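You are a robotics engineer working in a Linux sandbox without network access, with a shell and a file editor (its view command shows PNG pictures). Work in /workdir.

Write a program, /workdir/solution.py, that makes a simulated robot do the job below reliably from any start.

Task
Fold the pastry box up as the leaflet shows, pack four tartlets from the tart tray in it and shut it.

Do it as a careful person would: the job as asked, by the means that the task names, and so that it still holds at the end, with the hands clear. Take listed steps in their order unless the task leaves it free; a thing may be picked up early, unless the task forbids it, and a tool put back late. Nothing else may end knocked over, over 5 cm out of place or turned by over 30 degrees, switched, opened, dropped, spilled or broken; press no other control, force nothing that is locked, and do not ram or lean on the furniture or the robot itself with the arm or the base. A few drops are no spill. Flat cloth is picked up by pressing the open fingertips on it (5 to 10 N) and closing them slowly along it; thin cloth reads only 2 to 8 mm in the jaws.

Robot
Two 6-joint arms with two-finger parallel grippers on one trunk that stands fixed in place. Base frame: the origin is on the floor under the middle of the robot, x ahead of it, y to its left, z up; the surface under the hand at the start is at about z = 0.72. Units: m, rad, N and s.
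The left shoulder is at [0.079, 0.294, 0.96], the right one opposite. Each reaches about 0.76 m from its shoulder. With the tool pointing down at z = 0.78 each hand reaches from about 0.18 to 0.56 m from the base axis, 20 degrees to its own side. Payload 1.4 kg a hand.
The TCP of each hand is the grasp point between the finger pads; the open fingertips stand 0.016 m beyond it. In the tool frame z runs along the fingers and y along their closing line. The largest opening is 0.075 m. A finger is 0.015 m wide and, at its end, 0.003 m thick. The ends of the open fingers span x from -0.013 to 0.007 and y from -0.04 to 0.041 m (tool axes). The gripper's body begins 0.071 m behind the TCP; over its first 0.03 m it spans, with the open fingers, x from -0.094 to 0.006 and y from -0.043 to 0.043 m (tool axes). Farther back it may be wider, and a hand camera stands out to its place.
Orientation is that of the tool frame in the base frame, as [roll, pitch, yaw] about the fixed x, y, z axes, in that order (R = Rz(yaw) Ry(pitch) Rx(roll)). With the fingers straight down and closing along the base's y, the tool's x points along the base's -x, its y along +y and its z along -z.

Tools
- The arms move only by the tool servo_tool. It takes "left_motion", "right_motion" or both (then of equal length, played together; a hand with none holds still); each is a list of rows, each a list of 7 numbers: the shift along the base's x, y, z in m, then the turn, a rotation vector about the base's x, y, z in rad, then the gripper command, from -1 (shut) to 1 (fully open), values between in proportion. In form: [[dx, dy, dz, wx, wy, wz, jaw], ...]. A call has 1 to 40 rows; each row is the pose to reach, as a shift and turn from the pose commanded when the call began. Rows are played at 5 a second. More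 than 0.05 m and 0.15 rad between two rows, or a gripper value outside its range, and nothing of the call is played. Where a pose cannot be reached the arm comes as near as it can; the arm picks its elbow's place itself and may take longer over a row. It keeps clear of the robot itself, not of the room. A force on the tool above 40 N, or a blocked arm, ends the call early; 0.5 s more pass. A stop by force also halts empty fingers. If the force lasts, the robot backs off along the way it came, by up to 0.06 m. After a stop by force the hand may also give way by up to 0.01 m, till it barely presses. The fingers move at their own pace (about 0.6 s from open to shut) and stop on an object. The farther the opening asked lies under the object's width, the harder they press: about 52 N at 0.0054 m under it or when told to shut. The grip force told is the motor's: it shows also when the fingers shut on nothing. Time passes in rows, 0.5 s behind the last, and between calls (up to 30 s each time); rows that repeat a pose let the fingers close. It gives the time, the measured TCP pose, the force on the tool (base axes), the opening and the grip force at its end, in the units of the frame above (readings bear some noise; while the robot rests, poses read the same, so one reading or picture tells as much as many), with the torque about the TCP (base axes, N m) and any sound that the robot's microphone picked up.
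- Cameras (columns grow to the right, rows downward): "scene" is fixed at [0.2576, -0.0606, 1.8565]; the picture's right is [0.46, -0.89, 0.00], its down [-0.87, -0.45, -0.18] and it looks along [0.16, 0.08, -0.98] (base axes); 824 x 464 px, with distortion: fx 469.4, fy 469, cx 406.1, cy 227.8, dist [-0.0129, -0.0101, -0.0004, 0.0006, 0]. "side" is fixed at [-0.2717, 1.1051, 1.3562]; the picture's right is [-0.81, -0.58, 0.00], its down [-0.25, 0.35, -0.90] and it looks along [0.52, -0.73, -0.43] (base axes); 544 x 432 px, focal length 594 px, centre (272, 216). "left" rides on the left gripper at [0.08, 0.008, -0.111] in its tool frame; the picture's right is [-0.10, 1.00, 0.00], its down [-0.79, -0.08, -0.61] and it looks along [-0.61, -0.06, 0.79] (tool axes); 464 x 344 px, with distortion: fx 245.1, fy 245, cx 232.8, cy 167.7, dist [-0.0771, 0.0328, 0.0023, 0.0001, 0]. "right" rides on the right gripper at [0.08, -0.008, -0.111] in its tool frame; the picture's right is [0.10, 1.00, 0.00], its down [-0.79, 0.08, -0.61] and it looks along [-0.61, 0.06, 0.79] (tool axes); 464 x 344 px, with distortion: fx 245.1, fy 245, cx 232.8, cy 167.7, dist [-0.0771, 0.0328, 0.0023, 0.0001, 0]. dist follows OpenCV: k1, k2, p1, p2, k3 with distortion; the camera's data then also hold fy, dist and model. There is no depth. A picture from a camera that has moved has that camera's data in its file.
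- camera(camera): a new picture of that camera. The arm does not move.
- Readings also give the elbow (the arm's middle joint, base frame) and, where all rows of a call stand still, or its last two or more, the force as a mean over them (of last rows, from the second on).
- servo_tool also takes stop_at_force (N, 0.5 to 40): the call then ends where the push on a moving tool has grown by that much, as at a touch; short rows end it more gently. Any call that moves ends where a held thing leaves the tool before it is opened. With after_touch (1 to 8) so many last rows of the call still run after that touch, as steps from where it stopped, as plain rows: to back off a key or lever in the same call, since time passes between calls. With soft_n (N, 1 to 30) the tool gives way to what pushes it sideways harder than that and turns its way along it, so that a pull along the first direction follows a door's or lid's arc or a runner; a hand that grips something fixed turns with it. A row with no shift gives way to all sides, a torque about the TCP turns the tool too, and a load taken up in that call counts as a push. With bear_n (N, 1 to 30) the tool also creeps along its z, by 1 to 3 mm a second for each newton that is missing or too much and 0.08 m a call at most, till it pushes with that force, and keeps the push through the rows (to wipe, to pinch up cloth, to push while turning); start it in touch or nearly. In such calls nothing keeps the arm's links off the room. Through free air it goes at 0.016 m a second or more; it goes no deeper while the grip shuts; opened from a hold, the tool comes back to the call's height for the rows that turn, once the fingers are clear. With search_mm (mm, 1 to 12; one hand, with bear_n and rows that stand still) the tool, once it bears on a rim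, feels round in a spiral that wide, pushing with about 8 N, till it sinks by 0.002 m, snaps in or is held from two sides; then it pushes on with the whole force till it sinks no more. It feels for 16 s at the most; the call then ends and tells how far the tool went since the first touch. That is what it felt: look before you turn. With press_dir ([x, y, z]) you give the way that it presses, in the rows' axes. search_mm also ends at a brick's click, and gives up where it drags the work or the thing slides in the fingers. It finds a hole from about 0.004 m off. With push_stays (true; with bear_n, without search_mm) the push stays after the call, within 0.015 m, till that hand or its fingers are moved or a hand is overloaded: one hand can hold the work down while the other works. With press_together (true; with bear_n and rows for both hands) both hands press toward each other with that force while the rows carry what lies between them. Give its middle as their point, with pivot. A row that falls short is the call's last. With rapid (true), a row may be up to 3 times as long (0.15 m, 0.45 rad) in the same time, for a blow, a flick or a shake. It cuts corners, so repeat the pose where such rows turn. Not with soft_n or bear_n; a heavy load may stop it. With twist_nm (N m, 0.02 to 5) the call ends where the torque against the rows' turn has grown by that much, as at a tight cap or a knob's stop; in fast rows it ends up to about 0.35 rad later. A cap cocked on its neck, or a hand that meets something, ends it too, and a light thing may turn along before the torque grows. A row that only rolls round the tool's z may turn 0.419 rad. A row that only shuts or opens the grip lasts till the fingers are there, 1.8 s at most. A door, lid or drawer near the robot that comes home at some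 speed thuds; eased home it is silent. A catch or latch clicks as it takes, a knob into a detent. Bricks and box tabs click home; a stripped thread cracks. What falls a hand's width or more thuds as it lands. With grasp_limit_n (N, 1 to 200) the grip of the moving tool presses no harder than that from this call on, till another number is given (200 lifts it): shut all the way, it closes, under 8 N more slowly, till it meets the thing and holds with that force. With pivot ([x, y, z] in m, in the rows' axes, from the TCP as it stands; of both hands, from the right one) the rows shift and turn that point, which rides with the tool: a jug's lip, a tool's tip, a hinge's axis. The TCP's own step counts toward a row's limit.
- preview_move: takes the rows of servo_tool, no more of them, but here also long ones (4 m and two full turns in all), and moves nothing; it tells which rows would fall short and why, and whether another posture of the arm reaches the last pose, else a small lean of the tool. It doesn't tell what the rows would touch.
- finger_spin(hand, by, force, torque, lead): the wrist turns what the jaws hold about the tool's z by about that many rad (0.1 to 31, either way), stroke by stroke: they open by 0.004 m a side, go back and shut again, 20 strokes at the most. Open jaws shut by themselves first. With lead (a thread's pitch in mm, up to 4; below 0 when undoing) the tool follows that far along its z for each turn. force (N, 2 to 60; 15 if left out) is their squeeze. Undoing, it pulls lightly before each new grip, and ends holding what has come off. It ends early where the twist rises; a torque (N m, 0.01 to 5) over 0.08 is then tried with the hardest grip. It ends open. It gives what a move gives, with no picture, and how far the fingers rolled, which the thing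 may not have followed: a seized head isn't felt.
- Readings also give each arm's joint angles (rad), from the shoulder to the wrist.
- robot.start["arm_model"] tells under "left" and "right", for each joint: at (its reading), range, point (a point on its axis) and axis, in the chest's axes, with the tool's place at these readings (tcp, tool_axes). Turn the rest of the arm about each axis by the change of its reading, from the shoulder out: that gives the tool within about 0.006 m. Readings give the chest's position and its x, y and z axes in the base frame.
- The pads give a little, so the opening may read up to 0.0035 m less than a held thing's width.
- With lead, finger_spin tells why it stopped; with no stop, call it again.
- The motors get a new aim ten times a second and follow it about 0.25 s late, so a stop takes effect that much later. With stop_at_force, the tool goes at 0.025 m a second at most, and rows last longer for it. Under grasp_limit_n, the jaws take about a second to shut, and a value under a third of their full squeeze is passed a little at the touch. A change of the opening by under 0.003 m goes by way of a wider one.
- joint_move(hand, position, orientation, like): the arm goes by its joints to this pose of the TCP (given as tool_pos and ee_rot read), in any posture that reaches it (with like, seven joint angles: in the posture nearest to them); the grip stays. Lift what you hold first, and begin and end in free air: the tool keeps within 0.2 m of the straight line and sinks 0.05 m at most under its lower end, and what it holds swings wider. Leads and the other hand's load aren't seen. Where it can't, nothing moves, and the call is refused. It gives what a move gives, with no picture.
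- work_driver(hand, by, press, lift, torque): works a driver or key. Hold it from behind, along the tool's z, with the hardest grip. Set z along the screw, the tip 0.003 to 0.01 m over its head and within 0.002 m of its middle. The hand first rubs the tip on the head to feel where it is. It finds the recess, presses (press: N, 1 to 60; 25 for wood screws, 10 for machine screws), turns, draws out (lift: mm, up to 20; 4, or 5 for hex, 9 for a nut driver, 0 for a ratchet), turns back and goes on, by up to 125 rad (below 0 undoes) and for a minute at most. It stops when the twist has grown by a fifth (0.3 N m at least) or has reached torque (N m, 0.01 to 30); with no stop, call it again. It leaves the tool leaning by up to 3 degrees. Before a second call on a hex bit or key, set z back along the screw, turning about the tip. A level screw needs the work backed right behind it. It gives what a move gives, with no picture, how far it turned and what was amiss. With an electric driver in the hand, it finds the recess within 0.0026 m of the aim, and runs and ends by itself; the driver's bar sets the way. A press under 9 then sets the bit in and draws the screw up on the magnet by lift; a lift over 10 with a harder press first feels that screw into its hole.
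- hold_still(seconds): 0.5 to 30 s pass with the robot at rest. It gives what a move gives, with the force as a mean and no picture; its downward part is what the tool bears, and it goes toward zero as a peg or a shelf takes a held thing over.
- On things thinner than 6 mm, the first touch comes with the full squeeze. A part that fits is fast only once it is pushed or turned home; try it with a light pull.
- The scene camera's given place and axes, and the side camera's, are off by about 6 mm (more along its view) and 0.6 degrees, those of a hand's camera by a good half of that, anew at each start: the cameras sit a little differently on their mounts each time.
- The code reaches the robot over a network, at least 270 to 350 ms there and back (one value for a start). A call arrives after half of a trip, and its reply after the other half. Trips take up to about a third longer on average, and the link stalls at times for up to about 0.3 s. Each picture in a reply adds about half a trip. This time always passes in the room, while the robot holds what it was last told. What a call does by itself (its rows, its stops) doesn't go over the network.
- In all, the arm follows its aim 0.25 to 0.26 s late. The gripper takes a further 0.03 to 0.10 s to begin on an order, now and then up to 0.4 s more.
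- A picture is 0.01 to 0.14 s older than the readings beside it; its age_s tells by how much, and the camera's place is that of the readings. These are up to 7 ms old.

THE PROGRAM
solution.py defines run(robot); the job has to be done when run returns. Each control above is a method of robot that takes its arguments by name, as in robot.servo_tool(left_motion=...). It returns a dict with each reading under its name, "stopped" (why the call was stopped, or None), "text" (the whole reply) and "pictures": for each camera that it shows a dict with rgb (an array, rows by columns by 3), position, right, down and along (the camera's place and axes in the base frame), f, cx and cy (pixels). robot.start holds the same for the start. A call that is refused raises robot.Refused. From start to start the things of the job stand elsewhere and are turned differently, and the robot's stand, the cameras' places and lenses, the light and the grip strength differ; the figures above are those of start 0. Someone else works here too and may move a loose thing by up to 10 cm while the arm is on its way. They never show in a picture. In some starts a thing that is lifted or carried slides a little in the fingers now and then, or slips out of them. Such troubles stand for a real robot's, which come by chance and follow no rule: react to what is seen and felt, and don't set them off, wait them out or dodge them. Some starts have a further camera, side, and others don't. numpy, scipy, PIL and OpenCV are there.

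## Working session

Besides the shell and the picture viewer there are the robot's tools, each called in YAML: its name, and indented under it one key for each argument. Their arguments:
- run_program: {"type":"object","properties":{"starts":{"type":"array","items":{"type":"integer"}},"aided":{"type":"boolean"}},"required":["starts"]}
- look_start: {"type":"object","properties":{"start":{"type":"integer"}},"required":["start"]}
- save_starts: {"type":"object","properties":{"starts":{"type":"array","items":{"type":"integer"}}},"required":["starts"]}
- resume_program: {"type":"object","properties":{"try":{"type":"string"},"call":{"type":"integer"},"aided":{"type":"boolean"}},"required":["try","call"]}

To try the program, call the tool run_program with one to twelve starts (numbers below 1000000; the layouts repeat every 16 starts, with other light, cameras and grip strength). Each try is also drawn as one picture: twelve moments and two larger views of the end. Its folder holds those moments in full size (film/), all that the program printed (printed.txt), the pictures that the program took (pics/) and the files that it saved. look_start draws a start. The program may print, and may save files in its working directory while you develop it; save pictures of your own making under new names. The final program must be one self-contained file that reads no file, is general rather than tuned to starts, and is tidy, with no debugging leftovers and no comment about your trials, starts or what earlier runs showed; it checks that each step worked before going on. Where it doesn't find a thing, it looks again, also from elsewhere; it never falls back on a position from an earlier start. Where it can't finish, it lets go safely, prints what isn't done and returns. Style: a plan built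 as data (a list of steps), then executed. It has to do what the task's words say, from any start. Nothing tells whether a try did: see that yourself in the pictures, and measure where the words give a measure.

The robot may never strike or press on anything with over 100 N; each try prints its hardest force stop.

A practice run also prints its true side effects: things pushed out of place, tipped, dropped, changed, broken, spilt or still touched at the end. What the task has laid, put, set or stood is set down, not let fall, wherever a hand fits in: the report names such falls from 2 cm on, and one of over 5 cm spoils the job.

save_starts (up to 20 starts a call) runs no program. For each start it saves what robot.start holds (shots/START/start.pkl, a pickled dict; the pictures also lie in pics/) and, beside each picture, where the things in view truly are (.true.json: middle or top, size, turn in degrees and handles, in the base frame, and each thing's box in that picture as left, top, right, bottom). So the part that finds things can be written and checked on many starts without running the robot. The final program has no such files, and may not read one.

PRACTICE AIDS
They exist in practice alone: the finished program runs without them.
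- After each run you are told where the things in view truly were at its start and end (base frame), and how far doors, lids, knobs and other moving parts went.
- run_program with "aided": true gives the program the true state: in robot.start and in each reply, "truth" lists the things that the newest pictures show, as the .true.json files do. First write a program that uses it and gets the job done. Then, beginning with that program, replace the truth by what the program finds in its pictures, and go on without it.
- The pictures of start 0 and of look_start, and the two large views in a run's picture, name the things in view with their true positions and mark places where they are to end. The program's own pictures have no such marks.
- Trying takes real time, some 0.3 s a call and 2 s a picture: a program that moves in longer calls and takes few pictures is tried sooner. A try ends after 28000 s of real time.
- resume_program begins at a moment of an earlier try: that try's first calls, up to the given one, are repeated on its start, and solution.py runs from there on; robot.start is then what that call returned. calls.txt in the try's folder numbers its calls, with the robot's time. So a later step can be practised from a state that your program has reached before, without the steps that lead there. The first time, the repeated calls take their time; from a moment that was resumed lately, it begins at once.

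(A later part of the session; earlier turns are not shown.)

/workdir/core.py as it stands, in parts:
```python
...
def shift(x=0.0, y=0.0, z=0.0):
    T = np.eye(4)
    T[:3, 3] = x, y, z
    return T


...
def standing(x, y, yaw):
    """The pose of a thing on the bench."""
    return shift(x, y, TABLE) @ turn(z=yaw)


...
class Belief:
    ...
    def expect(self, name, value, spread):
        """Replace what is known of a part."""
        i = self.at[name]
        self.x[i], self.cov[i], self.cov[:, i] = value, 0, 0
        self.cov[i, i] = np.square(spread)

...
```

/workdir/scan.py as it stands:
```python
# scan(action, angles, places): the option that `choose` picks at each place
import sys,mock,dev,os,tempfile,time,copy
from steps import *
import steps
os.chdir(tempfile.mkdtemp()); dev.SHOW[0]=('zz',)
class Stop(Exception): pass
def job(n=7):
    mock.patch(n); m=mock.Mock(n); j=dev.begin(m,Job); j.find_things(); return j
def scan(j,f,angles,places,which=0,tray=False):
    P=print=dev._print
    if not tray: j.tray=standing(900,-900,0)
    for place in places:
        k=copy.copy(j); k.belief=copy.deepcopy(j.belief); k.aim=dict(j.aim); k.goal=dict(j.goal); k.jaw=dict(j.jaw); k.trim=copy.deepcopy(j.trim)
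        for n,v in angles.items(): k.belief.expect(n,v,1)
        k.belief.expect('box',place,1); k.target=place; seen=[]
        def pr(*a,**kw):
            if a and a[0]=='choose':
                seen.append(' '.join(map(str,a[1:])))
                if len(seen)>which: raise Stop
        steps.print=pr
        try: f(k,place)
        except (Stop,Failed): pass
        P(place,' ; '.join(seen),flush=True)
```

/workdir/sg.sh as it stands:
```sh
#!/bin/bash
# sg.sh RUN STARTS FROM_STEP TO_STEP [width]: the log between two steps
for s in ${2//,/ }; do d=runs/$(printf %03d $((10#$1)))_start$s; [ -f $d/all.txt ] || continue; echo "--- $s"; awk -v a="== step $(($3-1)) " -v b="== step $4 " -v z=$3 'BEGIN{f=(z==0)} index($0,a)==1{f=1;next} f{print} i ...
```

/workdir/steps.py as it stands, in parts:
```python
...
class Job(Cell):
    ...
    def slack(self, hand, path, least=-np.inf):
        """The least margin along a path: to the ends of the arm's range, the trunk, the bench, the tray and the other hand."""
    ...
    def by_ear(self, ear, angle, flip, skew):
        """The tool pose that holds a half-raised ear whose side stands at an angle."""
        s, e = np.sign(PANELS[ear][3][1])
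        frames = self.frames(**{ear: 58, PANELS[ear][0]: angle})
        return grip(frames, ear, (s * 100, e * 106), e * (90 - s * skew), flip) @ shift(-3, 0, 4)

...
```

run_program:
  starts: [29,16,22,25,17,30]
  aided: true

```text
start 29: the program ran to its end; ended at 259 s after 121 calls; force stops 0; side effects: none; picture: runs/097_start29/film.png
truly, at the start (base frame, m): pastry box middle [0.431, 0.116, 0.721], turned -174.0 degrees; tartlet middle [0.642, -0.248, 0.733], turned -40.0 degrees; pastry box inside top [0.431, 0.114, 0.723], turned -174.0 degrees; tartlet middle [0.49, -0.259, 0.733], turned -86.0 degrees; tartlet middle [0.717, -0.235, 0.733], turned -17.0 degrees; tartlet middle [0.566, -0.246, 0.733], turned -63.0 degrees; pump valve middle [0.32, -0.607, 0.73], turned -90.0 degrees; seal ring middle [0.395, -0.607, 0.724], turned -90.0 degrees; hopper lid middle [0.41, -0.507, 0.736], turned -90.0 degrees; seal ring middle [0.395, -0.682, 0.724], turned -90.0 degrees; pump barrel middle [0.48, -0.607, 0.755], turned -90.0 degrees; pastry box right side middle [0.332, 0.106, 0.721], turned to 0.0 degrees (shut 90.0, open 0.0); pastry box right back ear middle [0.342, 0.002, 0.721], turned to 0.0 degrees (shut 90.0, open 0.0); pastry box right front ear middle [0.321, 0.211, 0.721], turned to 0.0 degrees (shut 90.0, open 0.0); pastry box right lid wing middle [0.362, -0.1, 0.721], turned to 0.0 degrees (shut 90.0, open 0.0); pastry box back wall middle [0.442, 0.011, 0.721], turned to -0.0 degrees (shut 90.0, open 0.0)
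truly, at the end (base frame, m): pastry box middle [0.441, 0.094, 0.722], turned 97.0 degrees; tartlet middle [0.642, -0.248, 0.733], turned -40.0 degrees; pastry box inside top [0.44, 0.094, 0.723], turned 97.0 degrees; tartlet middle [0.49, -0.259, 0.733], turned -86.0 degrees; tartlet middle [0.717, -0.235, 0.733], turned -17.0 degrees; tartlet middle [0.566, -0.246, 0.733], turned -63.0 degrees; pump valve middle [0.32, -0.607, 0.73], turned -90.0 degrees; hopper lid middle [0.41, -0.507, 0.736], turned -90.0 degrees; seal ring middle [0.395, -0.607, 0.724], turned -90.0 degrees; dishcloth middle [0.365, 0.652, 0.725]; seal ring middle [0.395, -0.682, 0.724], turned -90.0 degrees; pump barrel middle [0.48, -0.607, 0.755], turned -90.0 degrees; piston middle [0.555, -0.607, 0.769], turned -90.0 degrees; piston middle [0.555, -0.682, 0.769], turned -90.0 degrees; cocoa bowl middle [0.382, 0.84, 0.747], turned -90.0 degrees; push bar middle [0.302, -0.85, 0.732], turned -90.0 degrees
truly, parts that move: pastry box right side turns from 90 (shut) to 0 (open) degrees: 0 at the start, -0.3 to 0.3 on the way, 0.2 at the end; pastry box right back ear turns from 90 (shut) to 0 (open) degrees: 0 at the start, 0 to 56.6 on the way, 29.1 at the end; pastry box right front ear turns from 90 (shut) to 0 (open) degrees: 0 at the start, 0 to 0.5 on the way, 0.5 at the end; pastry box right lid wing turns from 90 (shut) to 0 (open) degrees: 0 at the start, 0 to 0.1 on the way, 0.1 at the end; pastry box back wall turns from 90 (shut) to 0 (open) degrees: -0 at the start, -0 to 0.2 on the way, 0.2 at the end; pastry box inner wall turns from 90 (shut) to 0 (open) degrees: 0 at the start, 0 to 0 on the way, 0 at the end; pastry box left side turns from 90 (shut) to 0 (open) degrees: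 0 at the start, 0 to 0.3 on the way, 0.3 at the end; pastry box front wall turns from 90 (shut) to 0 (open) degrees: -0 at the start, -0 to 0.1 on the way, 0 at the end
Could not raise the right side: the box is not where it was. Not done: raise the right side; raise the left side; set the right side upright; set the left side upright; fold the left back ear in; fold the right back ear in; fold the left front ear in; fold the right front ear in; raise the front wall; roll the inner wall over the ears and lock it; raise the back wall; raise the lid; fold the right wing in; fold the left wing in; fold the lid's flap in; bring the box to the tray; pack four tartlets; shut the lid.

start 16: the program ran to its end; ended at 1303 s after 554 calls; force stops 0; side effects: none; picture: runs/097_start16/film.png
truly, at the start (base frame, m): pastry box middle [0.398, 0.245, 0.721], turned 11.0 degrees; tartlet middle [0.358, -0.016, 0.733], turned -123.0 degrees; pastry box inside top [0.397, 0.246, 0.723], turned 11.0 degrees; tartlet middle [0.554, -0.133, 0.733], turned -54.0 degrees; tartlet middle [0.427, -0.051, 0.733], turned -100.0 degrees; tartlet middle [0.486, -0.098, 0.733], turned -77.0 degrees; pastry box left front ear middle [0.32, 0.122, 0.721], turned to 0.0 degrees (shut 90.0, open 0.0); pastry box left side middle [0.299, 0.226, 0.721], turned to 0.0 degrees (shut 90.0, open 0.0); pastry box front wall middle [0.418, 0.141, 0.721], turned to -0.0 degrees (shut 90.0, open 0.0); pastry box wall top middle [0.422, 0.12, 0.721], turned to 0.0 degrees (shut 90.0, open 0.0); tart tray middle [0.456, -0.074, 0.724], turned -123.0 degrees; pastry box inner wall middle [0.426, 0.099, 0.721], turned to 0.0 degrees (shut 90.0, open 0.0); hopper lid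 middle [0.41, -0.307, 0.736], turned -90.0 degrees; pastry box left back ear middle [0.28, 0.328, 0.721], turned to 0.0 degrees (shut 90.0, open 0.0); pastry box right front ear middle [0.516, 0.16, 0.721], turned to 0.0 degrees (shut 90.0, open 0.0); pastry box back wall middle [0.378, 0.348, 0.721], turned to -0.0 degrees (shut 90.0, open 0.0)
truly, at the end (base frame, m): pastry box middle [0.338, 0.138, 0.721], turned -4.0 degrees; tartlet middle [0.375, 0.178, 0.732], turned -29.0 degrees; pastry box inside top [0.338, 0.139, 0.723], turned -4.0 degrees; tartlet middle [0.312, 0.179, 0.732], turned -53.0 degrees; tartlet middle [0.372, 0.109, 0.732], turned -65.0 degrees; tartlet middle [0.305, 0.111, 0.732], turned -122.0 degrees; pump valve middle [0.32, -0.407, 0.73], turned -90.0 degrees; push bar middle [0.302, -0.65, 0.732], turned -90.0 degrees; seal ring middle [0.395, -0.482, 0.724], turned -90.0 degrees; seal ring middle [0.395, -0.407, 0.724], turned -90.0 degrees; pump barrel middle [0.48, -0.407, 0.755], turned -90.0 degrees; jam filler base middle [0.459, -0.65, 0.753], turned -90.0 degrees; hopper lid middle [0.41, -0.307, 0.736], turned -90.0 degrees; piston middle [0.555, -0.482, 0.769], turned -90.0 degrees; pastry box left back ear middle [0.283, 0.225, 0.74], turned to 89.9 degrees (shut 90.0, open 0.0); piston middle [0.555, -0.407, 0.769], turned -90.0 degrees
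truly, parts that move: pastry box left front ear turns from 90 (shut) to 0 (open) degrees: 0 at the start, -3.9 to 139.7 on the way, 89.5 at the end; pastry box left side turns from 90 (shut) to 0 (open) degrees: 0 at the start, -0.4 to 137.2 on the way, 89.5 at the end; pastry box front wall turns from 90 (shut) to 0 (open) degrees: -0 at the start, -0 to 94 on the way, 89.3 at the end; pastry box wall top turns from 90 (shut) to 0 (open) degrees: 0 at the start, 0 to 96.7 on the way, 80.6 at the end; pastry box inner wall turns from 90 (shut) to 0 (open) degrees: 0 at the start, -0.4 to 109.2 on the way, 98.1 at the end; pastry box left back ear turns from 90 (shut) to 0 (open) degrees: 0 at the start, -3.9 to 168.3 on the way, 89.9 at the end; pastry box right front ear turns from 90 (shut) to 0 (open) degrees: 0 at the start, -23.3 to 143.7 on the way, 89.5 at the end; pastry box back wall turns from 90 (shut) to 0 (open) degrees: -0 at the start, -1.8 to 90.7 on the way, 86.9 at the end

start 22: the program ran to its end; ended at 1308 s after 543 calls; force stops 0; side effects: none; picture: runs/097_start22/film.png
truly, at the start (base frame, m): pastry box middle [0.465, 0.142, 0.721], turned -3.0 degrees; tartlet middle [0.422, -0.109, 0.733], turned -98.0 degrees; pastry box inside top [0.465, 0.144, 0.723], turned -3.0 degrees; tartlet middle [0.499, -0.111, 0.733], turned -75.0 degrees; tartlet middle [0.649, -0.132, 0.733], turned -29.0 degrees; tartlet middle [0.573, -0.13, 0.733], turned -52.0 degrees; pastry box left side middle [0.365, 0.148, 0.721], turned to 0.0 degrees (shut 90.0, open 0.0); pump valve middle [0.37, -0.507, 0.73], turned -90.0 degrees; pastry box left front ear middle [0.359, 0.042, 0.721], turned to 0.0 degrees (shut 90.0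, open 0.0); pastry box left back ear middle [0.371, 0.252, 0.721], turned to 0.0 degrees (shut 90.0, open 0.0); seal ring middle [0.445, -0.507, 0.724], turned -90.0 degrees; pastry box front wall middle [0.459, 0.037, 0.721], turned to -0.0 degrees (shut 90.0, open 0.0); pastry box back wall middle [0.47, 0.247, 0.721], turned to -0.0 degrees (shut 90.0, open 0.0); pastry box wall top middle [0.457, 0.015, 0.721], turned to 0.0 degrees (shut 90.0, open 0.0); hopper lid middle [0.46, -0.407, 0.736], turned -90.0 degrees; seal ring middle [0.445, -0.582, 0.724], turned -90.0 degrees
truly, at the end (base frame, m): pastry box middle [0.389, 0.058, 0.721], turned 0.0 degrees; tartlet middle [0.425, 0.097, 0.732], turned 5.0 degrees; pastry box inside top [0.389, 0.06, 0.723], turned 0.0 degrees; tartlet middle [0.359, 0.095, 0.732], turned -50.0 degrees; tartlet middle [0.422, 0.025, 0.732], turned 36.0 degrees; tartlet middle [0.355, 0.024, 0.732], turned -83.0 degrees; pump valve middle [0.37, -0.507, 0.73], turned -90.0 degrees; seal ring middle [0.445, -0.507, 0.724], turned -90.0 degrees; seal ring middle [0.445, -0.582, 0.724], turned -90.0 degrees; push bar middle [0.352, -0.75, 0.732], turned -90.0 degrees; hopper lid middle [0.46, -0.407, 0.736], turned -90.0 degrees; dishcloth middle [0.415, 0.752, 0.725]; pump barrel middle [0.53, -0.507, 0.755], turned -90.0 degrees; jam filler base middle [0.509, -0.75, 0.753], turned -90.0 degrees; piston middle [0.605, -0.507, 0.769], turned -90.0 degrees; piston middle [0.605, -0.582, 0.769], turned -90.0 degrees
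truly, parts that move: pastry box left side turns from 90 (shut) to 0 (open) degrees: 0 at the start, -0.3 to 136.3 on the way, 89.6 at the end; pastry box left front ear turns from 90 (shut) to 0 (open) degrees: 0 at the start, -2.3 to 130 on the way, 89.5 at the end; pastry box left back ear turns from 90 (shut) to 0 (open) degrees: 0 at the start, -1.9 to 150.1 on the way, 89.3 at the end; pastry box front wall turns from 90 (shut) to 0 (open) degrees: -0 at the start, -0 to 91.4 on the way, 89.3 at the end; pastry box back wall turns from 90 (shut) to 0 (open) degrees: -0 at the start, -1.3 to 90.7 on the way, 86.2 at the end; pastry box wall top turns from 90 (shut) to 0 (open) degrees: 0 at the start, 0 to 97.7 on the way, 79.8 at the end; pastry box left lid wing turns from 90 (shut) to 0 (open) degrees: 0 at the start, 0 to 145.2 on the way, 87 at the end; pastry box lid flap turns from 90 (shut) to 0 (open) degrees: 0 at the start, -11.4 to 105.5 on the way, 83.1 at the end

start 25: the program ran to its end; ended at 1488 s after 651 calls; force stops 0; side effects: none; picture: runs/097_start25/film.png
truly, at the start (base frame, m): pastry box middle [0.423, 0.003, 0.721], turned 8.0 degrees; tartlet middle [0.617, -0.223, 0.733], turned 126.0 degrees; pastry box inside top [0.423, 0.005, 0.723], turned 8.0 degrees; tartlet middle [0.541, -0.232, 0.733], turned 149.0 degrees; tartlet middle [0.689, -0.198, 0.733], turned 103.0 degrees; tartlet middle [0.468, -0.257, 0.733], turned 172.0 degrees; pastry box left side middle [0.324, -0.01, 0.721], turned to 0.0 degrees (shut 90.0, open 0.0); pastry box left back ear middle [0.31, 0.094, 0.721], turned to 0.0 degrees (shut 90.0, open 0.0); pastry box back wall middle [0.409, 0.108, 0.721], turned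 to -0.0 degrees (shut 90.0, open 0.0); pastry box left front ear middle [0.338, -0.115, 0.721], turned to 0.0 degrees (shut 90.0, open 0.0); pastry box left lid wing middle [0.305, 0.197, 0.721], turned to 0.0 degrees (shut 90.0, open 0.0); pastry box inner wall middle [0.443, -0.144, 0.721], turned to 0.0 degrees (shut 90.0, open 0.0); pastry box wall top middle [0.44, -0.123, 0.721], turned to 0.0 degrees (shut 90.0, open 0.0); pastry box lid middle [0.395, 0.207, 0.721], turned to 0.0 degrees (shut 90.0, open 0.0); pastry box front wall middle [0.437, -0.101, 0.721], turned to -0.0 degrees (shut 90.0, open 0.0); tart tray middle [0.579, -0.227, 0.724], turned 103.0 degrees
truly, at the end (base frame, m): pastry box middle [0.383, 0.075, 0.721], turned 1.0 degrees; tartlet middle [0.414, 0.118, 0.732], turned 145.0 degrees; pastry box inside top [0.383, 0.076, 0.723], turned 1.0 degrees; tartlet middle [0.345, 0.116, 0.732], turned 146.0 degrees; tartlet middle [0.416, 0.047, 0.732], turned -158.0 degrees; tartlet middle [0.348, 0.046, 0.732], turned -156.0 degrees; pump valve middle [0.37, -0.607, 0.73], turned -90.0 degrees; hopper lid middle [0.46, -0.507, 0.736], turned -90.0 degrees; dishcloth middle [0.415, 0.652, 0.725]; seal ring middle [0.445, -0.607, 0.724], turned -90.0 degrees; seal ring middle [0.445, -0.682, 0.724], turned -90.0 degrees; pump barrel middle [0.53, -0.607, 0.755], turned -90.0 degrees; push bar middle [0.352, -0.85, 0.732], turned -90.0 degrees; piston middle [0.605, -0.607, 0.769], turned -90.0 degrees; cocoa bowl middle [0.432, 0.84, 0.747], turned -90.0 degrees; pastry box left back ear middle [0.321, 0.157, 0.74], turned to 89.5 degrees (shut 90.0, open 0.0)
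truly, parts that move: pastry box left side turns from 90 (shut) to 0 (open) degrees: 0 at the start, -0.8 to 137.3 on the way, 89.1 at the end; pastry box left back ear turns from 90 (shut) to 0 (open) degrees: 0 at the start, -4.1 to 156.8 on the way, 89.5 at the end; pastry box back wall turns from 90 (shut) to 0 (open) degrees: -0 at the start, -1.3 to 90.7 on the way, 89.8 at the end; pastry box left front ear turns from 90 (shut) to 0 (open) degrees: 0 at the start, -4 to 133.4 on the way, 89.4 at the end; pastry box left lid wing turns from 90 (shut) to 0 (open) degrees: 0 at the start, 0 to 148.1 on the way, 87.7 at the end; pastry box inner wall turns from 90 (shut) to 0 (open) degrees: 0 at the start, -2.2 to 111.2 on the way, 96.4 at the end; pastry box wall top turns from 90 (shut) to 0 (open) degrees: 0 at the start, 0 to 112.5 on the way, 82.5 at the end; pastry box lid turns from 90 (shut) to 0 (open) degrees: 0 at the start, -0.9 to 92.5 on the way, 92.5 at the end

start 17: the program ran to its end; ended at 1143 s after 510 calls; force stops 0; side effects: none; picture: runs/097_start17/film.png
truly, at the start (base frame, m): pastry box middle [0.283, 0.138, 0.721], turned 21.0 degrees; tartlet middle [0.472, -0.081, 0.733], turned -27.0 degrees; pastry box inside top [0.282, 0.14, 0.723], turned 21.0 degrees; tartlet middle [0.542, -0.051, 0.733], turned -4.0 degrees; tartlet middle [0.326, -0.127, 0.733], turned -73.0 degrees; tartlet middle [0.397, -0.096, 0.733], turned -50.0 degrees; pastry box inner wall middle [0.336, -0.001, 0.721], turned to 0.0 degrees (shut 90.0, open 0.0); tart tray middle [0.434, -0.089, 0.724], turned -73.0 degrees; pastry box wall top middle [0.328, 0.019, 0.721], turned to 0.0 degrees (shut 90.0, open 0.0);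 pastry box left front ear middle [0.227, 0.004, 0.721], turned to 0.0 degrees (shut 90.0, open 0.0); pastry box front wall middle [0.32, 0.04, 0.721], turned to -0.0 degrees (shut 90.0, open 0.0); pastry box right side middle [0.377, 0.174, 0.721], turned to 0.0 degrees (shut 90.0, open 0.0); pastry box back wall middle [0.246, 0.237, 0.721], turned to -0.0 degrees (shut 90.0, open 0.0); pastry box right front ear middle [0.414, 0.074, 0.721], turned to 0.0 degrees (shut 90.0, open 0.0); pastry box left side middle [0.189, 0.103, 0.721], turned to 0.0 degrees (shut 90.0, open 0.0); pastry box right back ear middle [0.339, 0.271, 0.721], turned to 0.0 degrees (shut 90.0, open 0.0)
truly, at the end (base frame, m): pastry box middle [0.388, 0.06, 0.721], turned 1.0 degrees; tartlet middle [0.421, 0.1, 0.732], turned 2.0 degrees; pastry box inside top [0.388, 0.062, 0.723], turned 1.0 degrees; tartlet middle [0.356, 0.096, 0.732], turned -31.0 degrees; tartlet middle [0.421, 0.032, 0.732], turned 53.0 degrees; tartlet middle [0.357, 0.027, 0.732], turned -57.0 degrees; seal ring middle [0.295, -0.532, 0.724], turned -90.0 degrees; pump valve middle [0.22, -0.457, 0.73], turned -90.0 degrees; seal ring middle [0.295, -0.457, 0.724], turned -90.0 degrees; pump barrel middle [0.38, -0.457, 0.755], turned -90.0 degrees; hopper lid middle [0.31, -0.357, 0.736], turned -90.0 degrees; push bar middle [0.202, -0.7, 0.732], turned -90.0 degrees; piston middle [0.455, -0.532, 0.769], turned -90.0 degrees; piston middle [0.455, -0.457, 0.769], turned -90.0 degrees; jam filler base middle [0.359, -0.7, 0.753], turned -90.0 degrees; dishcloth middle [0.265, 0.802, 0.725]
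truly, parts that move: pastry box inner wall turns from 90 (shut) to 0 (open) degrees: 0 at the start, 0 to 110.7 on the way, 97.3 at the end; pastry box wall top turns from 90 (shut) to 0 (open) degrees: 0 at the start, 0 to 103.6 on the way, 81.5 at the end; pastry box left front ear turns from 90 (shut) to 0 (open) degrees: 0 at the start, -8.1 to 136.8 on the way, 89.4 at the end; pastry box front wall turns from 90 (shut) to 0 (open) degrees: -0 at the start, -0 to 91.6 on the way, 89.2 at the end; pastry box right side turns from 90 (shut) to 0 (open) degrees: 0 at the start, -2.5 to 145.7 on the way, 90 at the end; pastry box back wall turns from 90 (shut) to 0 (open) degrees: -0 at the start, -4.2 to 90.7 on the way, 86.1 at the end; pastry box right front ear turns from 90 (shut) to 0 (open) degrees: 0 at the start, -22.4 to 142.6 on the way, 89.5 at the end; pastry box left side turns from 90 (shut) to 0 (open) degrees: 0 at the start, -0.6 to 139.9 on the way, 89.2 at the end

start 30: the program ran to its end; ended at 1189 s after 521 calls; force stops 1, the hardest at 40 N; side effects: none; picture: runs/097_start30/film.png
truly, at the start (base frame, m): pastry box middle [0.455, 0.301, 0.721], turned 19.0 degrees; tartlet middle [0.521, -0.086, 0.733], turned -94.0 degrees; pastry box inside top [0.454, 0.303, 0.723], turned 19.0 degrees; tartlet middle [0.657, -0.154, 0.733], turned -48.0 degrees; tartlet middle [0.586, -0.127, 0.733], turned -71.0 degrees; tartlet middle [0.45, -0.059, 0.733], turned -117.0 degrees; pump valve middle [0.37, -0.457, 0.73], turned -90.0 degrees; seal ring middle [0.445, -0.457, 0.724], turned -90.0 degrees; seal ring middle [0.445, -0.532, 0.724], turned -90.0 degrees; pump barrel middle [0.53, -0.457, 0.755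], turned -90.0 degrees; hopper lid middle [0.46, -0.357, 0.736], turned -90.0 degrees; pastry box left front ear middle [0.395, 0.168, 0.721], turned to 0.0 degrees (shut 90.0, open 0.0); push bar middle [0.352, -0.7, 0.732], turned -90.0 degrees; pastry box left side middle [0.36, 0.269, 0.721], turned to 0.0 degrees (shut 90.0, open 0.0); piston middle [0.605, -0.457, 0.769], turned -90.0 degrees; piston middle [0.605, -0.532, 0.769], turned -90.0 degrees
truly, at the end (base frame, m): pastry box middle [0.363, 0.102, 0.721], turned 1.0 degrees; tartlet middle [0.397, 0.145, 0.732], turned -2.0 degrees; pastry box inside top [0.363, 0.104, 0.723], turned 1.0 degrees; tartlet middle [0.332, 0.14, 0.732], turned -68.0 degrees; tartlet middle [0.397, 0.074, 0.732], turned -64.0 degrees; tartlet middle [0.331, 0.072, 0.732], turned -103.0 degrees; pump valve middle [0.37, -0.457, 0.73], turned -90.0 degrees; push bar middle [0.352, -0.7, 0.732], turned -90.0 degrees; seal ring middle [0.445, -0.532, 0.724], turned -90.0 degrees; seal ring middle [0.445, -0.457, 0.724], turned -90.0 degrees; hopper lid middle [0.46, -0.357, 0.736], turned -90.0 degrees; pump barrel middle [0.53, -0.457, 0.755], turned -90.0 degrees; jam filler base middle [0.509, -0.7, 0.753], turned -90.0 degrees; pastry box left back ear middle [0.302, 0.185, 0.74], turned to 89.4 degrees (shut 90.0, open 0.0); dishcloth middle [0.415, 0.802, 0.725]; pastry box back wall middle [0.363, 0.19, 0.74], turned to 86.2 degrees (shut 90.0, open 0.0)
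truly, parts that move: pastry box left front ear turns from 90 (shut) to 0 (open) degrees: 0 at the start, -2.4 to 135 on the way, 89.4 at the end; pastry box left side turns from 90 (shut) to 0 (open) degrees: 0 at the start, -1.1 to 136.1 on the way, 89.6 at the end; pastry box left lid wing turns from 90 (shut) to 0 (open) degrees: 0 at the start, 0 to 148.7 on the way, 87.9 at the end; pastry box lid flap turns from 90 (shut) to 0 (open) degrees: 0 at the start, -2.1 to 109.4 on the way, 83.1 at the end; pastry box lid turns from 90 (shut) to 0 (open) degrees: 0 at the start, -2 to 96.1 on the way, 96.1 at the end; pastry box left back ear turns from 90 (shut) to 0 (open) degrees: 0 at the start, -1.8 to 161.7 on the way, 89.4 at the end; pastry box back wall turns from 90 (shut) to 0 (open) degrees: -0 at the start, -1.4 to 90.7 on the way, 86.2 at the end; pastry box right lid wing turns from 90 (shut) to 0 (open) degrees: 0 at the start, -0.8 to 149.3 on the way, 89 at the end
```

```bash
cd /workdir; cp steps.py old/steps_v13.py; cp core.py old/core_v13.py; for s in 29 16 22 25 17 30; do echo "--- $s"; grep -E '!!' runs/097_start$s/all.txt | grep -v 'click, click' | cut -c1-210 | head -14; grep '== step 21' runs/097_start$s/all.txt | cut -c1-190; done
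```

```text
--- 29
  !! reach left hand out of reach, approached as far as the arm can: row 3 (row 3: the arm would meet the robot's body; short by 0.009 m and 0.122 rad)
  !! reach left hand out of reach, approached as far as the arm can: row 1 (row 1: the arm would meet the robot's body; short by 0.006 m and 0.105 rad)
  !! reach left hand out of reach, approached as far as the arm can: row 21 (row 21: joint 6 at its end (1 is at the shoulder); short by 0.009 m and 0.14 rad)
  !! reach left hand out of reach, approached as far as the arm can: row 1 (row 1: joint 6 at its end (1 is at the shoulder); short by 0.005 m and 0.122 rad)
  !! reach left hand out of reach, approached as far as the arm can: row 1 (row 1: joint 6 at its end (1 is at the shoulder); short by 0.01 m and 0.105 rad)
  !! reach left hand out of reach, approached as far as the arm can: row 1 (row 1: joint 6 at its end (1 is at the shoulder); short by 0.008 m and 0.105 rad)
  !! reach left hand out of reach, approached as far as the arm can: row 1 (row 1: joint 6 at its end (1 is at the shoulder); short by 0.007 m and 0.087 rad)
  !! reach left hand out of reach, approached as far as the arm can: row 2 (row 2: joint 6 at its end (1 is at the shoulder); short by 0.01 m and 0.035 rad)
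  !! 75 raise the right side failed: the box is not where it was
  !! reach left hand out of reach, approached as far as the arm can: row 21 (row 21: joint 6 at its end (1 is at the shoulder); short by 0.007 m and 0.07 rad)
  !! reach left hand out of reach, approached as far as the arm can: row 1 (row 1: joint 6 at its end (1 is at the shoulder); short by 0.008 m and 0.07 rad)
  !! reach left hand out of reach, approached as far as the arm can: row 1 (row 1: joint 6 at its end (1 is at the shoulder); short by 0.017 m and 0.122 rad)
  !! reach left hand out of reach, approached as far as the arm can: row 1 (row 1: joint 6 at its end (1 is at the shoulder); short by 0.014 m and 0.105 rad)
  !! reach left hand out of reach, approached as far as the arm can: row 1 (row 1: joint 6 at its end (1 is at the shoulder); short by 0.013 m and 0.087 rad)
--- 16
  !! reach left hand out of reach, approached as far as the arm can: row 5 (row 5: joint 6 at its end (1 is at the shoulder); short by 0.016 m and 0.017 rad)
  !! reach right hand out of reach, approached as far as the arm can: row 1 (row 1: the arm would meet the other arm; short by 0.005 m and 0.035 rad)
  !! 488 shut the lid failed: the fold did not stay
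  !! 492 shut the lid failed: the box is not where it was
  !! 496 shut the lid failed: the box is out of reach
== step 21 shut [] call 553 t1297 | box -6 1 1 y1 t0 LS90 RFE90 LFE90 FW89 WT81 IW98 LID95 RW87 LW87 TUCK84 
--- 22
  !! 245 roll the inner wall over the ears and lock it failed: the tabs did not click
== step 21 shut [] call 542 t1303 | box 5 -11 1 y-2 t0 LS90 RFE90 LFE90 FW89 WT80 IW99 LID96 RW89 LW87 TUCK83 
--- 25
  !! 96 raise the right side failed: the fold did not stay
  !! 156 raise the right side failed: the fold did not stay
  !! reach left hand out of reach, approached as far as the arm can: row 11 (row 11: the arm would meet the robot's body; short by 0.013 m and 0.0 rad)
  !! reach left hand out of reach, approached as far as the arm can: row 1 (row 1: the arm would meet the robot's body; short by 0.019 m and 0.0 rad)
== step 21 shut [] call 650 t1483 | box 4 -4 1 y-0 t0 LS89 RFE89 LFE89 FW89 WT82 IW96 LID92 RW88 LW88 TUCK88 
--- 17
  !! reach left hand out of reach, approached as far as the arm can: row 4 (row 4: the arm would meet the robot's body; short by 0.008 m and 0.0 rad)
== step 21 shut [] call 509 t1138 | box 5 -5 1 y-1 t0 LS89 RFE90 LFE89 FW89 WT82 IW97 LID95 RW89 LW88 TUCK84 
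--- 30
  !! 223 stopped in row 2 (right hand): the force on the tool passed its limit at 40 N (the reading
  !! reach left hand out of reach, approached as far as the arm can: row 9 (row 9: joint 6 at its end (1 is at the shoulder); short by 0.005 m and 0.07 rad)
  !! reach left hand out of reach, approached as far as the arm can: row 1 (row 1: joint 6 at its end (1 is at the shoulder); short by 0.003 m and 0.087 rad)
== step 21 shut [] call 520 t1184 | box -6 -1 1 y0 t0 LS90 RFE90 LFE89 FW89 WT86 IW92 LID96 RW89 LW88 TUCK83 
```

View /workdir/runs/097_start16/film.png

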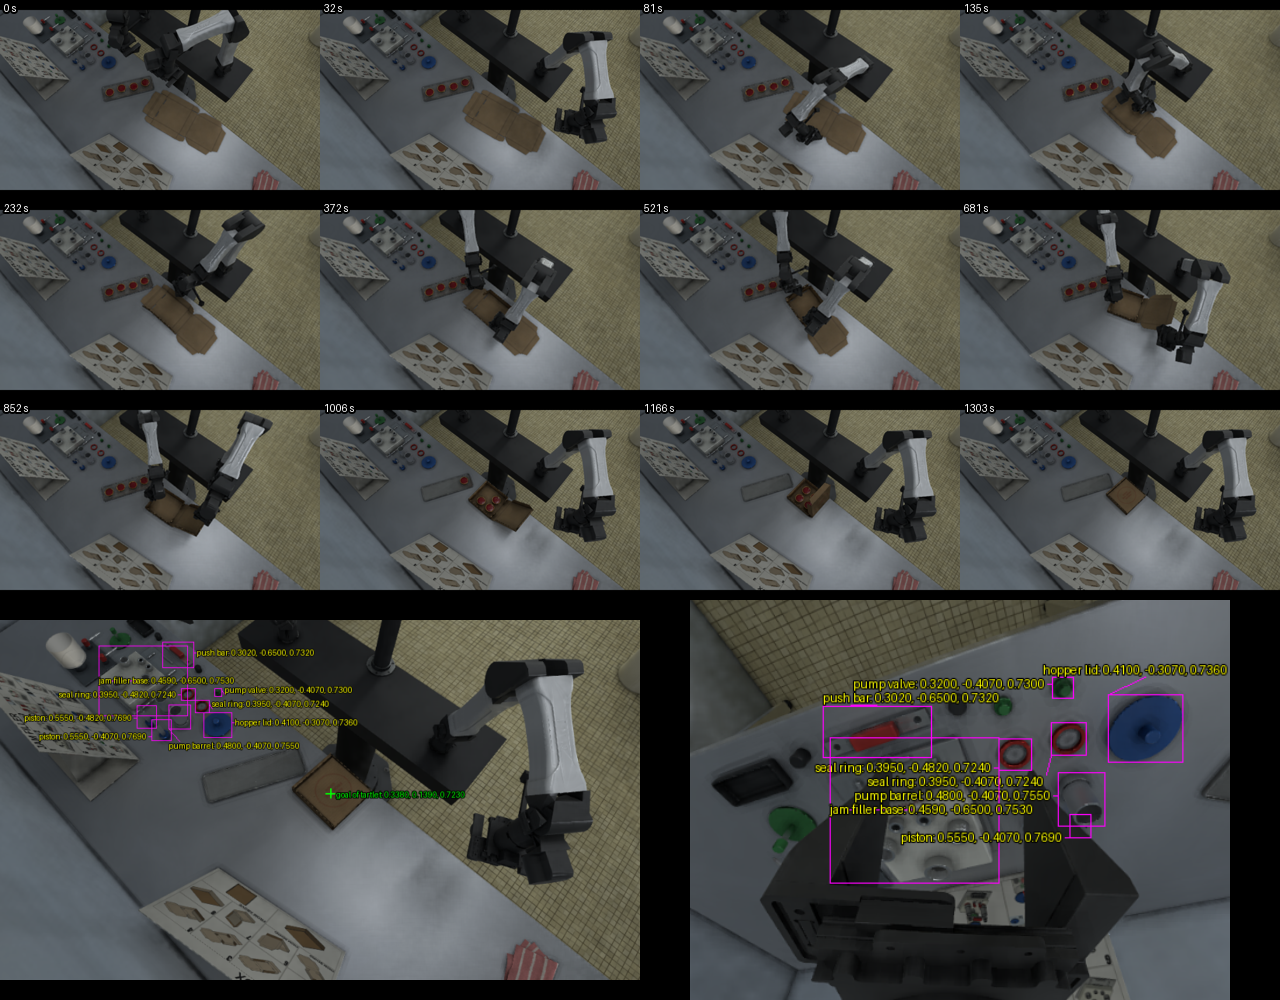

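```bash
cd /workdir && for s in 29 16 22 25 17 30; do stat -c '%n %y' runs/097_start$s/state_0005.pkl runs/097_start$s/film.png | cut -c1-62; done; N=50 ./sg.sh 97 29 2 4 170 | grep -v reach
```

```text
runs/097_start29/state_0005.pkl 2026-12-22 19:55:26.125628670 
runs/097_start29/film.png 1970-01-01 00:00:00.000000000 +0000
runs/097_start16/state_0005.pkl 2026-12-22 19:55:28.072707760 
runs/097_start16/film.png 1970-01-01 00:00:00.000000000 +0000
runs/097_start22/state_0005.pkl 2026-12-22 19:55:28.359951809 
runs/097_start22/film.png 1970-01-01 00:00:00.000000000 +0000
runs/097_start25/state_0005.pkl 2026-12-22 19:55:45.222845190 
runs/097_start25/film.png 1970-01-01 00:00:00.000000000 +0000
runs/097_start17/state_0005.pkl 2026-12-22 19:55:30.430386249 
runs/097_start17/film.png 1970-01-01 00:00:00.000000000 +0000
runs/097_start30/state_0005.pkl 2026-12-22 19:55:47.362488190 
runs/097_start30/film.png 1970-01-01 00:00:00.000000000 +0000
--- 29
choose left left 0 slack 27
19 see 0.88 | box -0 -1 1 y0 
20 dragged | l 2 -105 2 F -3 4 7 w70 | box 8 -83 1 y2 
22 see 0.91 | box 3 2 1 y1 
choose left left 0 slack 39
24 see 0.87 | box 2 1 1 y1 
25 dragged | l -2 -23 2 F -2 5 7 w69 | box 2 -25 1 y1 
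27 see 0.88 | box 2 1 1 y0 
== step 2 place_blank [] call 28 t59 | box 2 1 1 y0 
30 found 0.95 scene 413 226 188 | box 2 3 1 y0 
choose right 30 80 slack 12
32 cal 0.97 True | r 39 57 167 F -1 -0 0 w75 | box 1 2 1 y0 
choose right 30 0 slack 14
34 cal 0.94 True | r 10 57 104 F 1 2 -0 w75 | box 1 2 1 y0 
choose right 30 80 slack 13
36 cal 0.93 True | r 46 19 92 F -0 -2 1 w75 | box 0 1 1 y0 
choose right 30 0 slack 10
38 cal 0.93 True | r 26 38 52 F 1 2 1 w75 | box -0 0 1 y0 
40 after 0.95 0 -0 -0 | box -0 0 1 y0 
== step 3 calibrate ['right'] call 41 t92 | box -0 0 1 y0 
choose left 270 0 slack 12
43 see 0.89 | box 1 -2 1 y0 
49 closed | l 102 104 1 F 1 0 22 w46 g15 | box 1 -2 2 y0 RBE1 
50 rolled | l 100 98 20 F -0 0 13 w37 g15 | box 1 -2 2 y0 RBE54 
53 see 0.92 RBE=23~3 | box 0 -2 2 y0 RBE25 
choose left 425 95 1 0 slack -5
55 see 0.89 | box 3 -2 2 y1 RBE25 
57 clamped | l 97 88 24 F -1 1 3 w2 g52 | box -1 -8 2 y-1 RBE57 
choose left 0 slack 21
64 see 0.96 RBE=30~15 | box 2 -1 2 y-0 RBE29 
choose left 425 175 -1 0 slack -9
67 see 0.83 | box 1 3 2 y1 RBE29 
choose left 0 slack 19
75 see 0.19 RBE=30~15 | box -19 -7 2 y22 RBE29 
 !! 75 raise the right side failed: the box is not where it was
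77 found 0.78 scene 441 95 97 | box -1 -0 2 y0 
choose left 0 slack 14
79 see 0.89 | box 1 1 2 y0 RBE29 
choose left 425 175 -1 0 slack -6
```

```bash
cd /workdir && N=46 ./sg.sh 97 25 4 4 150 | grep -v reach
```

```text
--- 25
choose left 90 20 slack 15
43 see 0.99 | box 4 -7 1 y2 
47 closed | l 98 111 -2 F -0 1 25 w43 g16 | box 5 -3 1 y2 
48 rolled | l 101 96 17 F -1 -1 15 w39 g10 | box 5 -3 2 y2 RBE52 
51 see 0.96 RBE=23~2 | box 3 -7 2 y2 RBE24 
choose left 0 58 -1 5 slack 5
53 see 0.97 | box 6 -7 2 y1 RBE24 
57 clamped | l 103 96 19 F 0 -0 1 w0 g43 | box 3 -38 2 y-2 RBE21 
choose left 0 slack 27
60 see 0.94 RS=-3~2 RBE=20~2 | box 5 -6 2 y1 RBE21 
choose left -3 58 -1 2 slack 5
62 see 0.92 | box 6 -4 2 y1 RBE21 
66 clamped | l 105 93 20 F -1 -0 -1 w0 g43 | box 5 -5 2 y1 RBE20 
choose left 0 slack 20
69 see 0.95 RS=-3~2 RBE=18~2 | box 4 -4 2 y1 RBE20 
choose left -3 58 -1 2 slack 5
71 see 0.92 | box 6 -3 2 y1 RBE20 
75 clamped | l 105 94 19 F 5 0 -0 w0 g43 | box 1 -14 2 y-2 RBE21 
choose left 0 slack 20
78 see 0.96 RS=-3~2 RBE=16~2 | box 6 -5 2 y1 RBE18 
choose left -3 58 -1 2 slack 5
80 see 0.90 | box 7 -4 2 y1 RBE18 
84 clamped | l 103 95 18 F 1 -0 0 w0 g41 | box 3 -10 2 y-1 RBE19 
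choose left 0 slack 19
87 see 0.96 RS=-3~2 RBE=16~2 | box 6 -4 2 y1 RBE18 
choose left -3 58 -1 2 slack 5
89 see 0.94 | box 7 -3 2 y1 RBE18 
93 clamped | l 102 95 16 F -3 0 1 w0 g39 | box -4 -20 2 y-4 RBE18 
choose left 0 slack 18
96 see 0.93 RS=-3~2 RBE=16~2 | box 5 -4 2 y1 RBE18 
 !! 96 raise the right side failed: the fold did not stay
98 found 0.79 scene 391 95 -2 | box 3 -1 2 y1 
choose left 0 slack 32
100 see 0.84 | box 5 -1 2 y1 RBE18 
choose left left 0 slack 39
102 see 0.91 | box 5 -1 2 y1 RBE18 
103 dragged | l 20 97 2 F -1 -2 4 w70 | box 21 60 1 y3 RBE18 
105 see 0.93 | box 6 -4 1 y1 RBE18 
choose left -1 50 -1 -1 slack 8
107 see 0.91 | box 8 -3 1 y1 RBE18 
111 clamped | l 102 94 15 F -2 -1 -0 w0 g38 | box -4 -22 1 y-4 RBE16 
choose left 0 slack 18
114 see 0.73 RS=-2~2 RBE=19~5 | box 7 -9 1 y1 RBE18 
choose left -2 50 -1 -2 slack 8
116 see 0.93 | box 8 -3 1 y1 RBE18 
120 clamped | l 101 92 10 F 1 -0 0 w0 g43 | box 2 -51 2 y-3 RBE18 
```

```bash
cd /workdir && cat > t21.py <<'E'
from scan import *
P=dev._print
j=job(13); j.tray=standing(900,-900,0)
for x,y in((410,230),(425,175),(425,110)):
  P('centre',x,y)
  for hand in HANDS:
    for flip in(1,-1):
      for skew in(-30,0,30):
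        row=[]
        for yaw in range(190,-11,-15):
            j.belief.expect('box',(x,y,yaw),1); near=j.by_ear('RBE',0,flip,skew)
            row.append(j.slack(hand,[near,shift(0,27,35)@near]))
        if max(row)>0: P(f'{hand[0]} {flip:2d} {skew:3d}',' '.join(f'{v:3.0f}' if v>-10 else '  .' for v in row))
P('        ',' '.join(f'{v:3d}' for v in range(190,-11,-15)))
E
python3 t21.py
```

```text
centre 410 230
l  1 -30   .  -8   2   2   2   2   2   2   0  -7   .   .   .   .
l  1   0   7  18   1  -7  -7   1   0  -1  -8   .   .   .   .   .
l  1  30  10  -7  -7  -7  -8   .  -4   .   .   .   .   .   .   .
l -1 -30   .   .   .   .   .   .   .  -2   3  15  28  28  28  28
l -1   0  -0   .   .   .   .   .  -6   8  26  26  26  26   9   .
l -1  30   2   .   .   .   .   .  -4   2   2   2   2   .   .   .
r  1 -30   .   1   2   2   2  -8   .   .   .   .   .   .   .   .
r  1   0  26  18   2  -7  -6   .   .   .   .   .   .   .   .   .
r  1  30  11  -7  -7  -7   .   .   .   .   .   .   .   .   .   .
r -1 -30   .   .  12  -0  -5  -5  -5   .   .   .   .   .   .   .
r -1   0   .   5  -5  -5  -5   .   .   .   .   .   .   .   .   .
centre 425 175
l  1 -30   .   .  -9   2   2   2   2   2   2   2   .   .   .   .
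l  1   0   .  10   9   1   1   3  11   4   8   .   .   .   .   .
l  1  30  18  -3  -7  -7  -7  -5  -6   5   .   .   .   .   .   .
l -1 -30   .   .   .   .   .   .   .   7   6  14  28  28  28  28
l -1   0   3  -8   .   .   .   .  -3   5  21  26  26  26  13   .
l -1  30   2  -9   .   .   .   .   1   2   2   2   2   .   .   .
r  1 -30   .   2   2   2   2  -4   .   .   .   .   .   .   .   .
r  1   0  26  26   9   1   1   .   .   .   .   .   .   .   .   .
r  1  30  18  -2  -7  -7   .   .   .   .   .   .   .   .   .   .
r -1 -30   .   .   4   7  -3  -5   2  -5   .   .   .   .   .   .
r -1   0   .  -1   3  -5  -5  -5   .   .   .   .   .   .   .   .
centre 425 110
l  1 -30   .   .   .  -9   2   2   2   2   2   2  -3   .   .   .
l  1   0   .   .   9   0   1   3  15  12  10   1   .   .   .   .
l  1  30  -4  -3  -7  -7  -7   0  -2   4  -4   .   .   .   .   .
l -1 -30   .   .   .   .   .   .   .   .  10  14  25  28  28  28
l -1   0   .  -4   .   .   .   .   .   4  16  26  26  26  21 -10
l -1  30   2  -9   .   .   .   .  -5   2   2   2   2   .   .   .
r  1 -30  -3   2   2   2   2  -0   .   .   .   .   .   .   .   .
r  1   0  26  26  10   1   1   .   .   .   .   .   .   .   .   .
r  1  30  18  -2  -7  -7   .   .   .   .   .   .   .   .   .   .
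r -1 -30   .   .  -5   8  -3  -5   2  18  -3   .   .   .   .   .
r -1   0   .  -8   3  -5  -5  -5  -4   .   .   .   .   .   .   .
         190 175 160 145 130 115 100  85  70  55  40  25  10  -5
```

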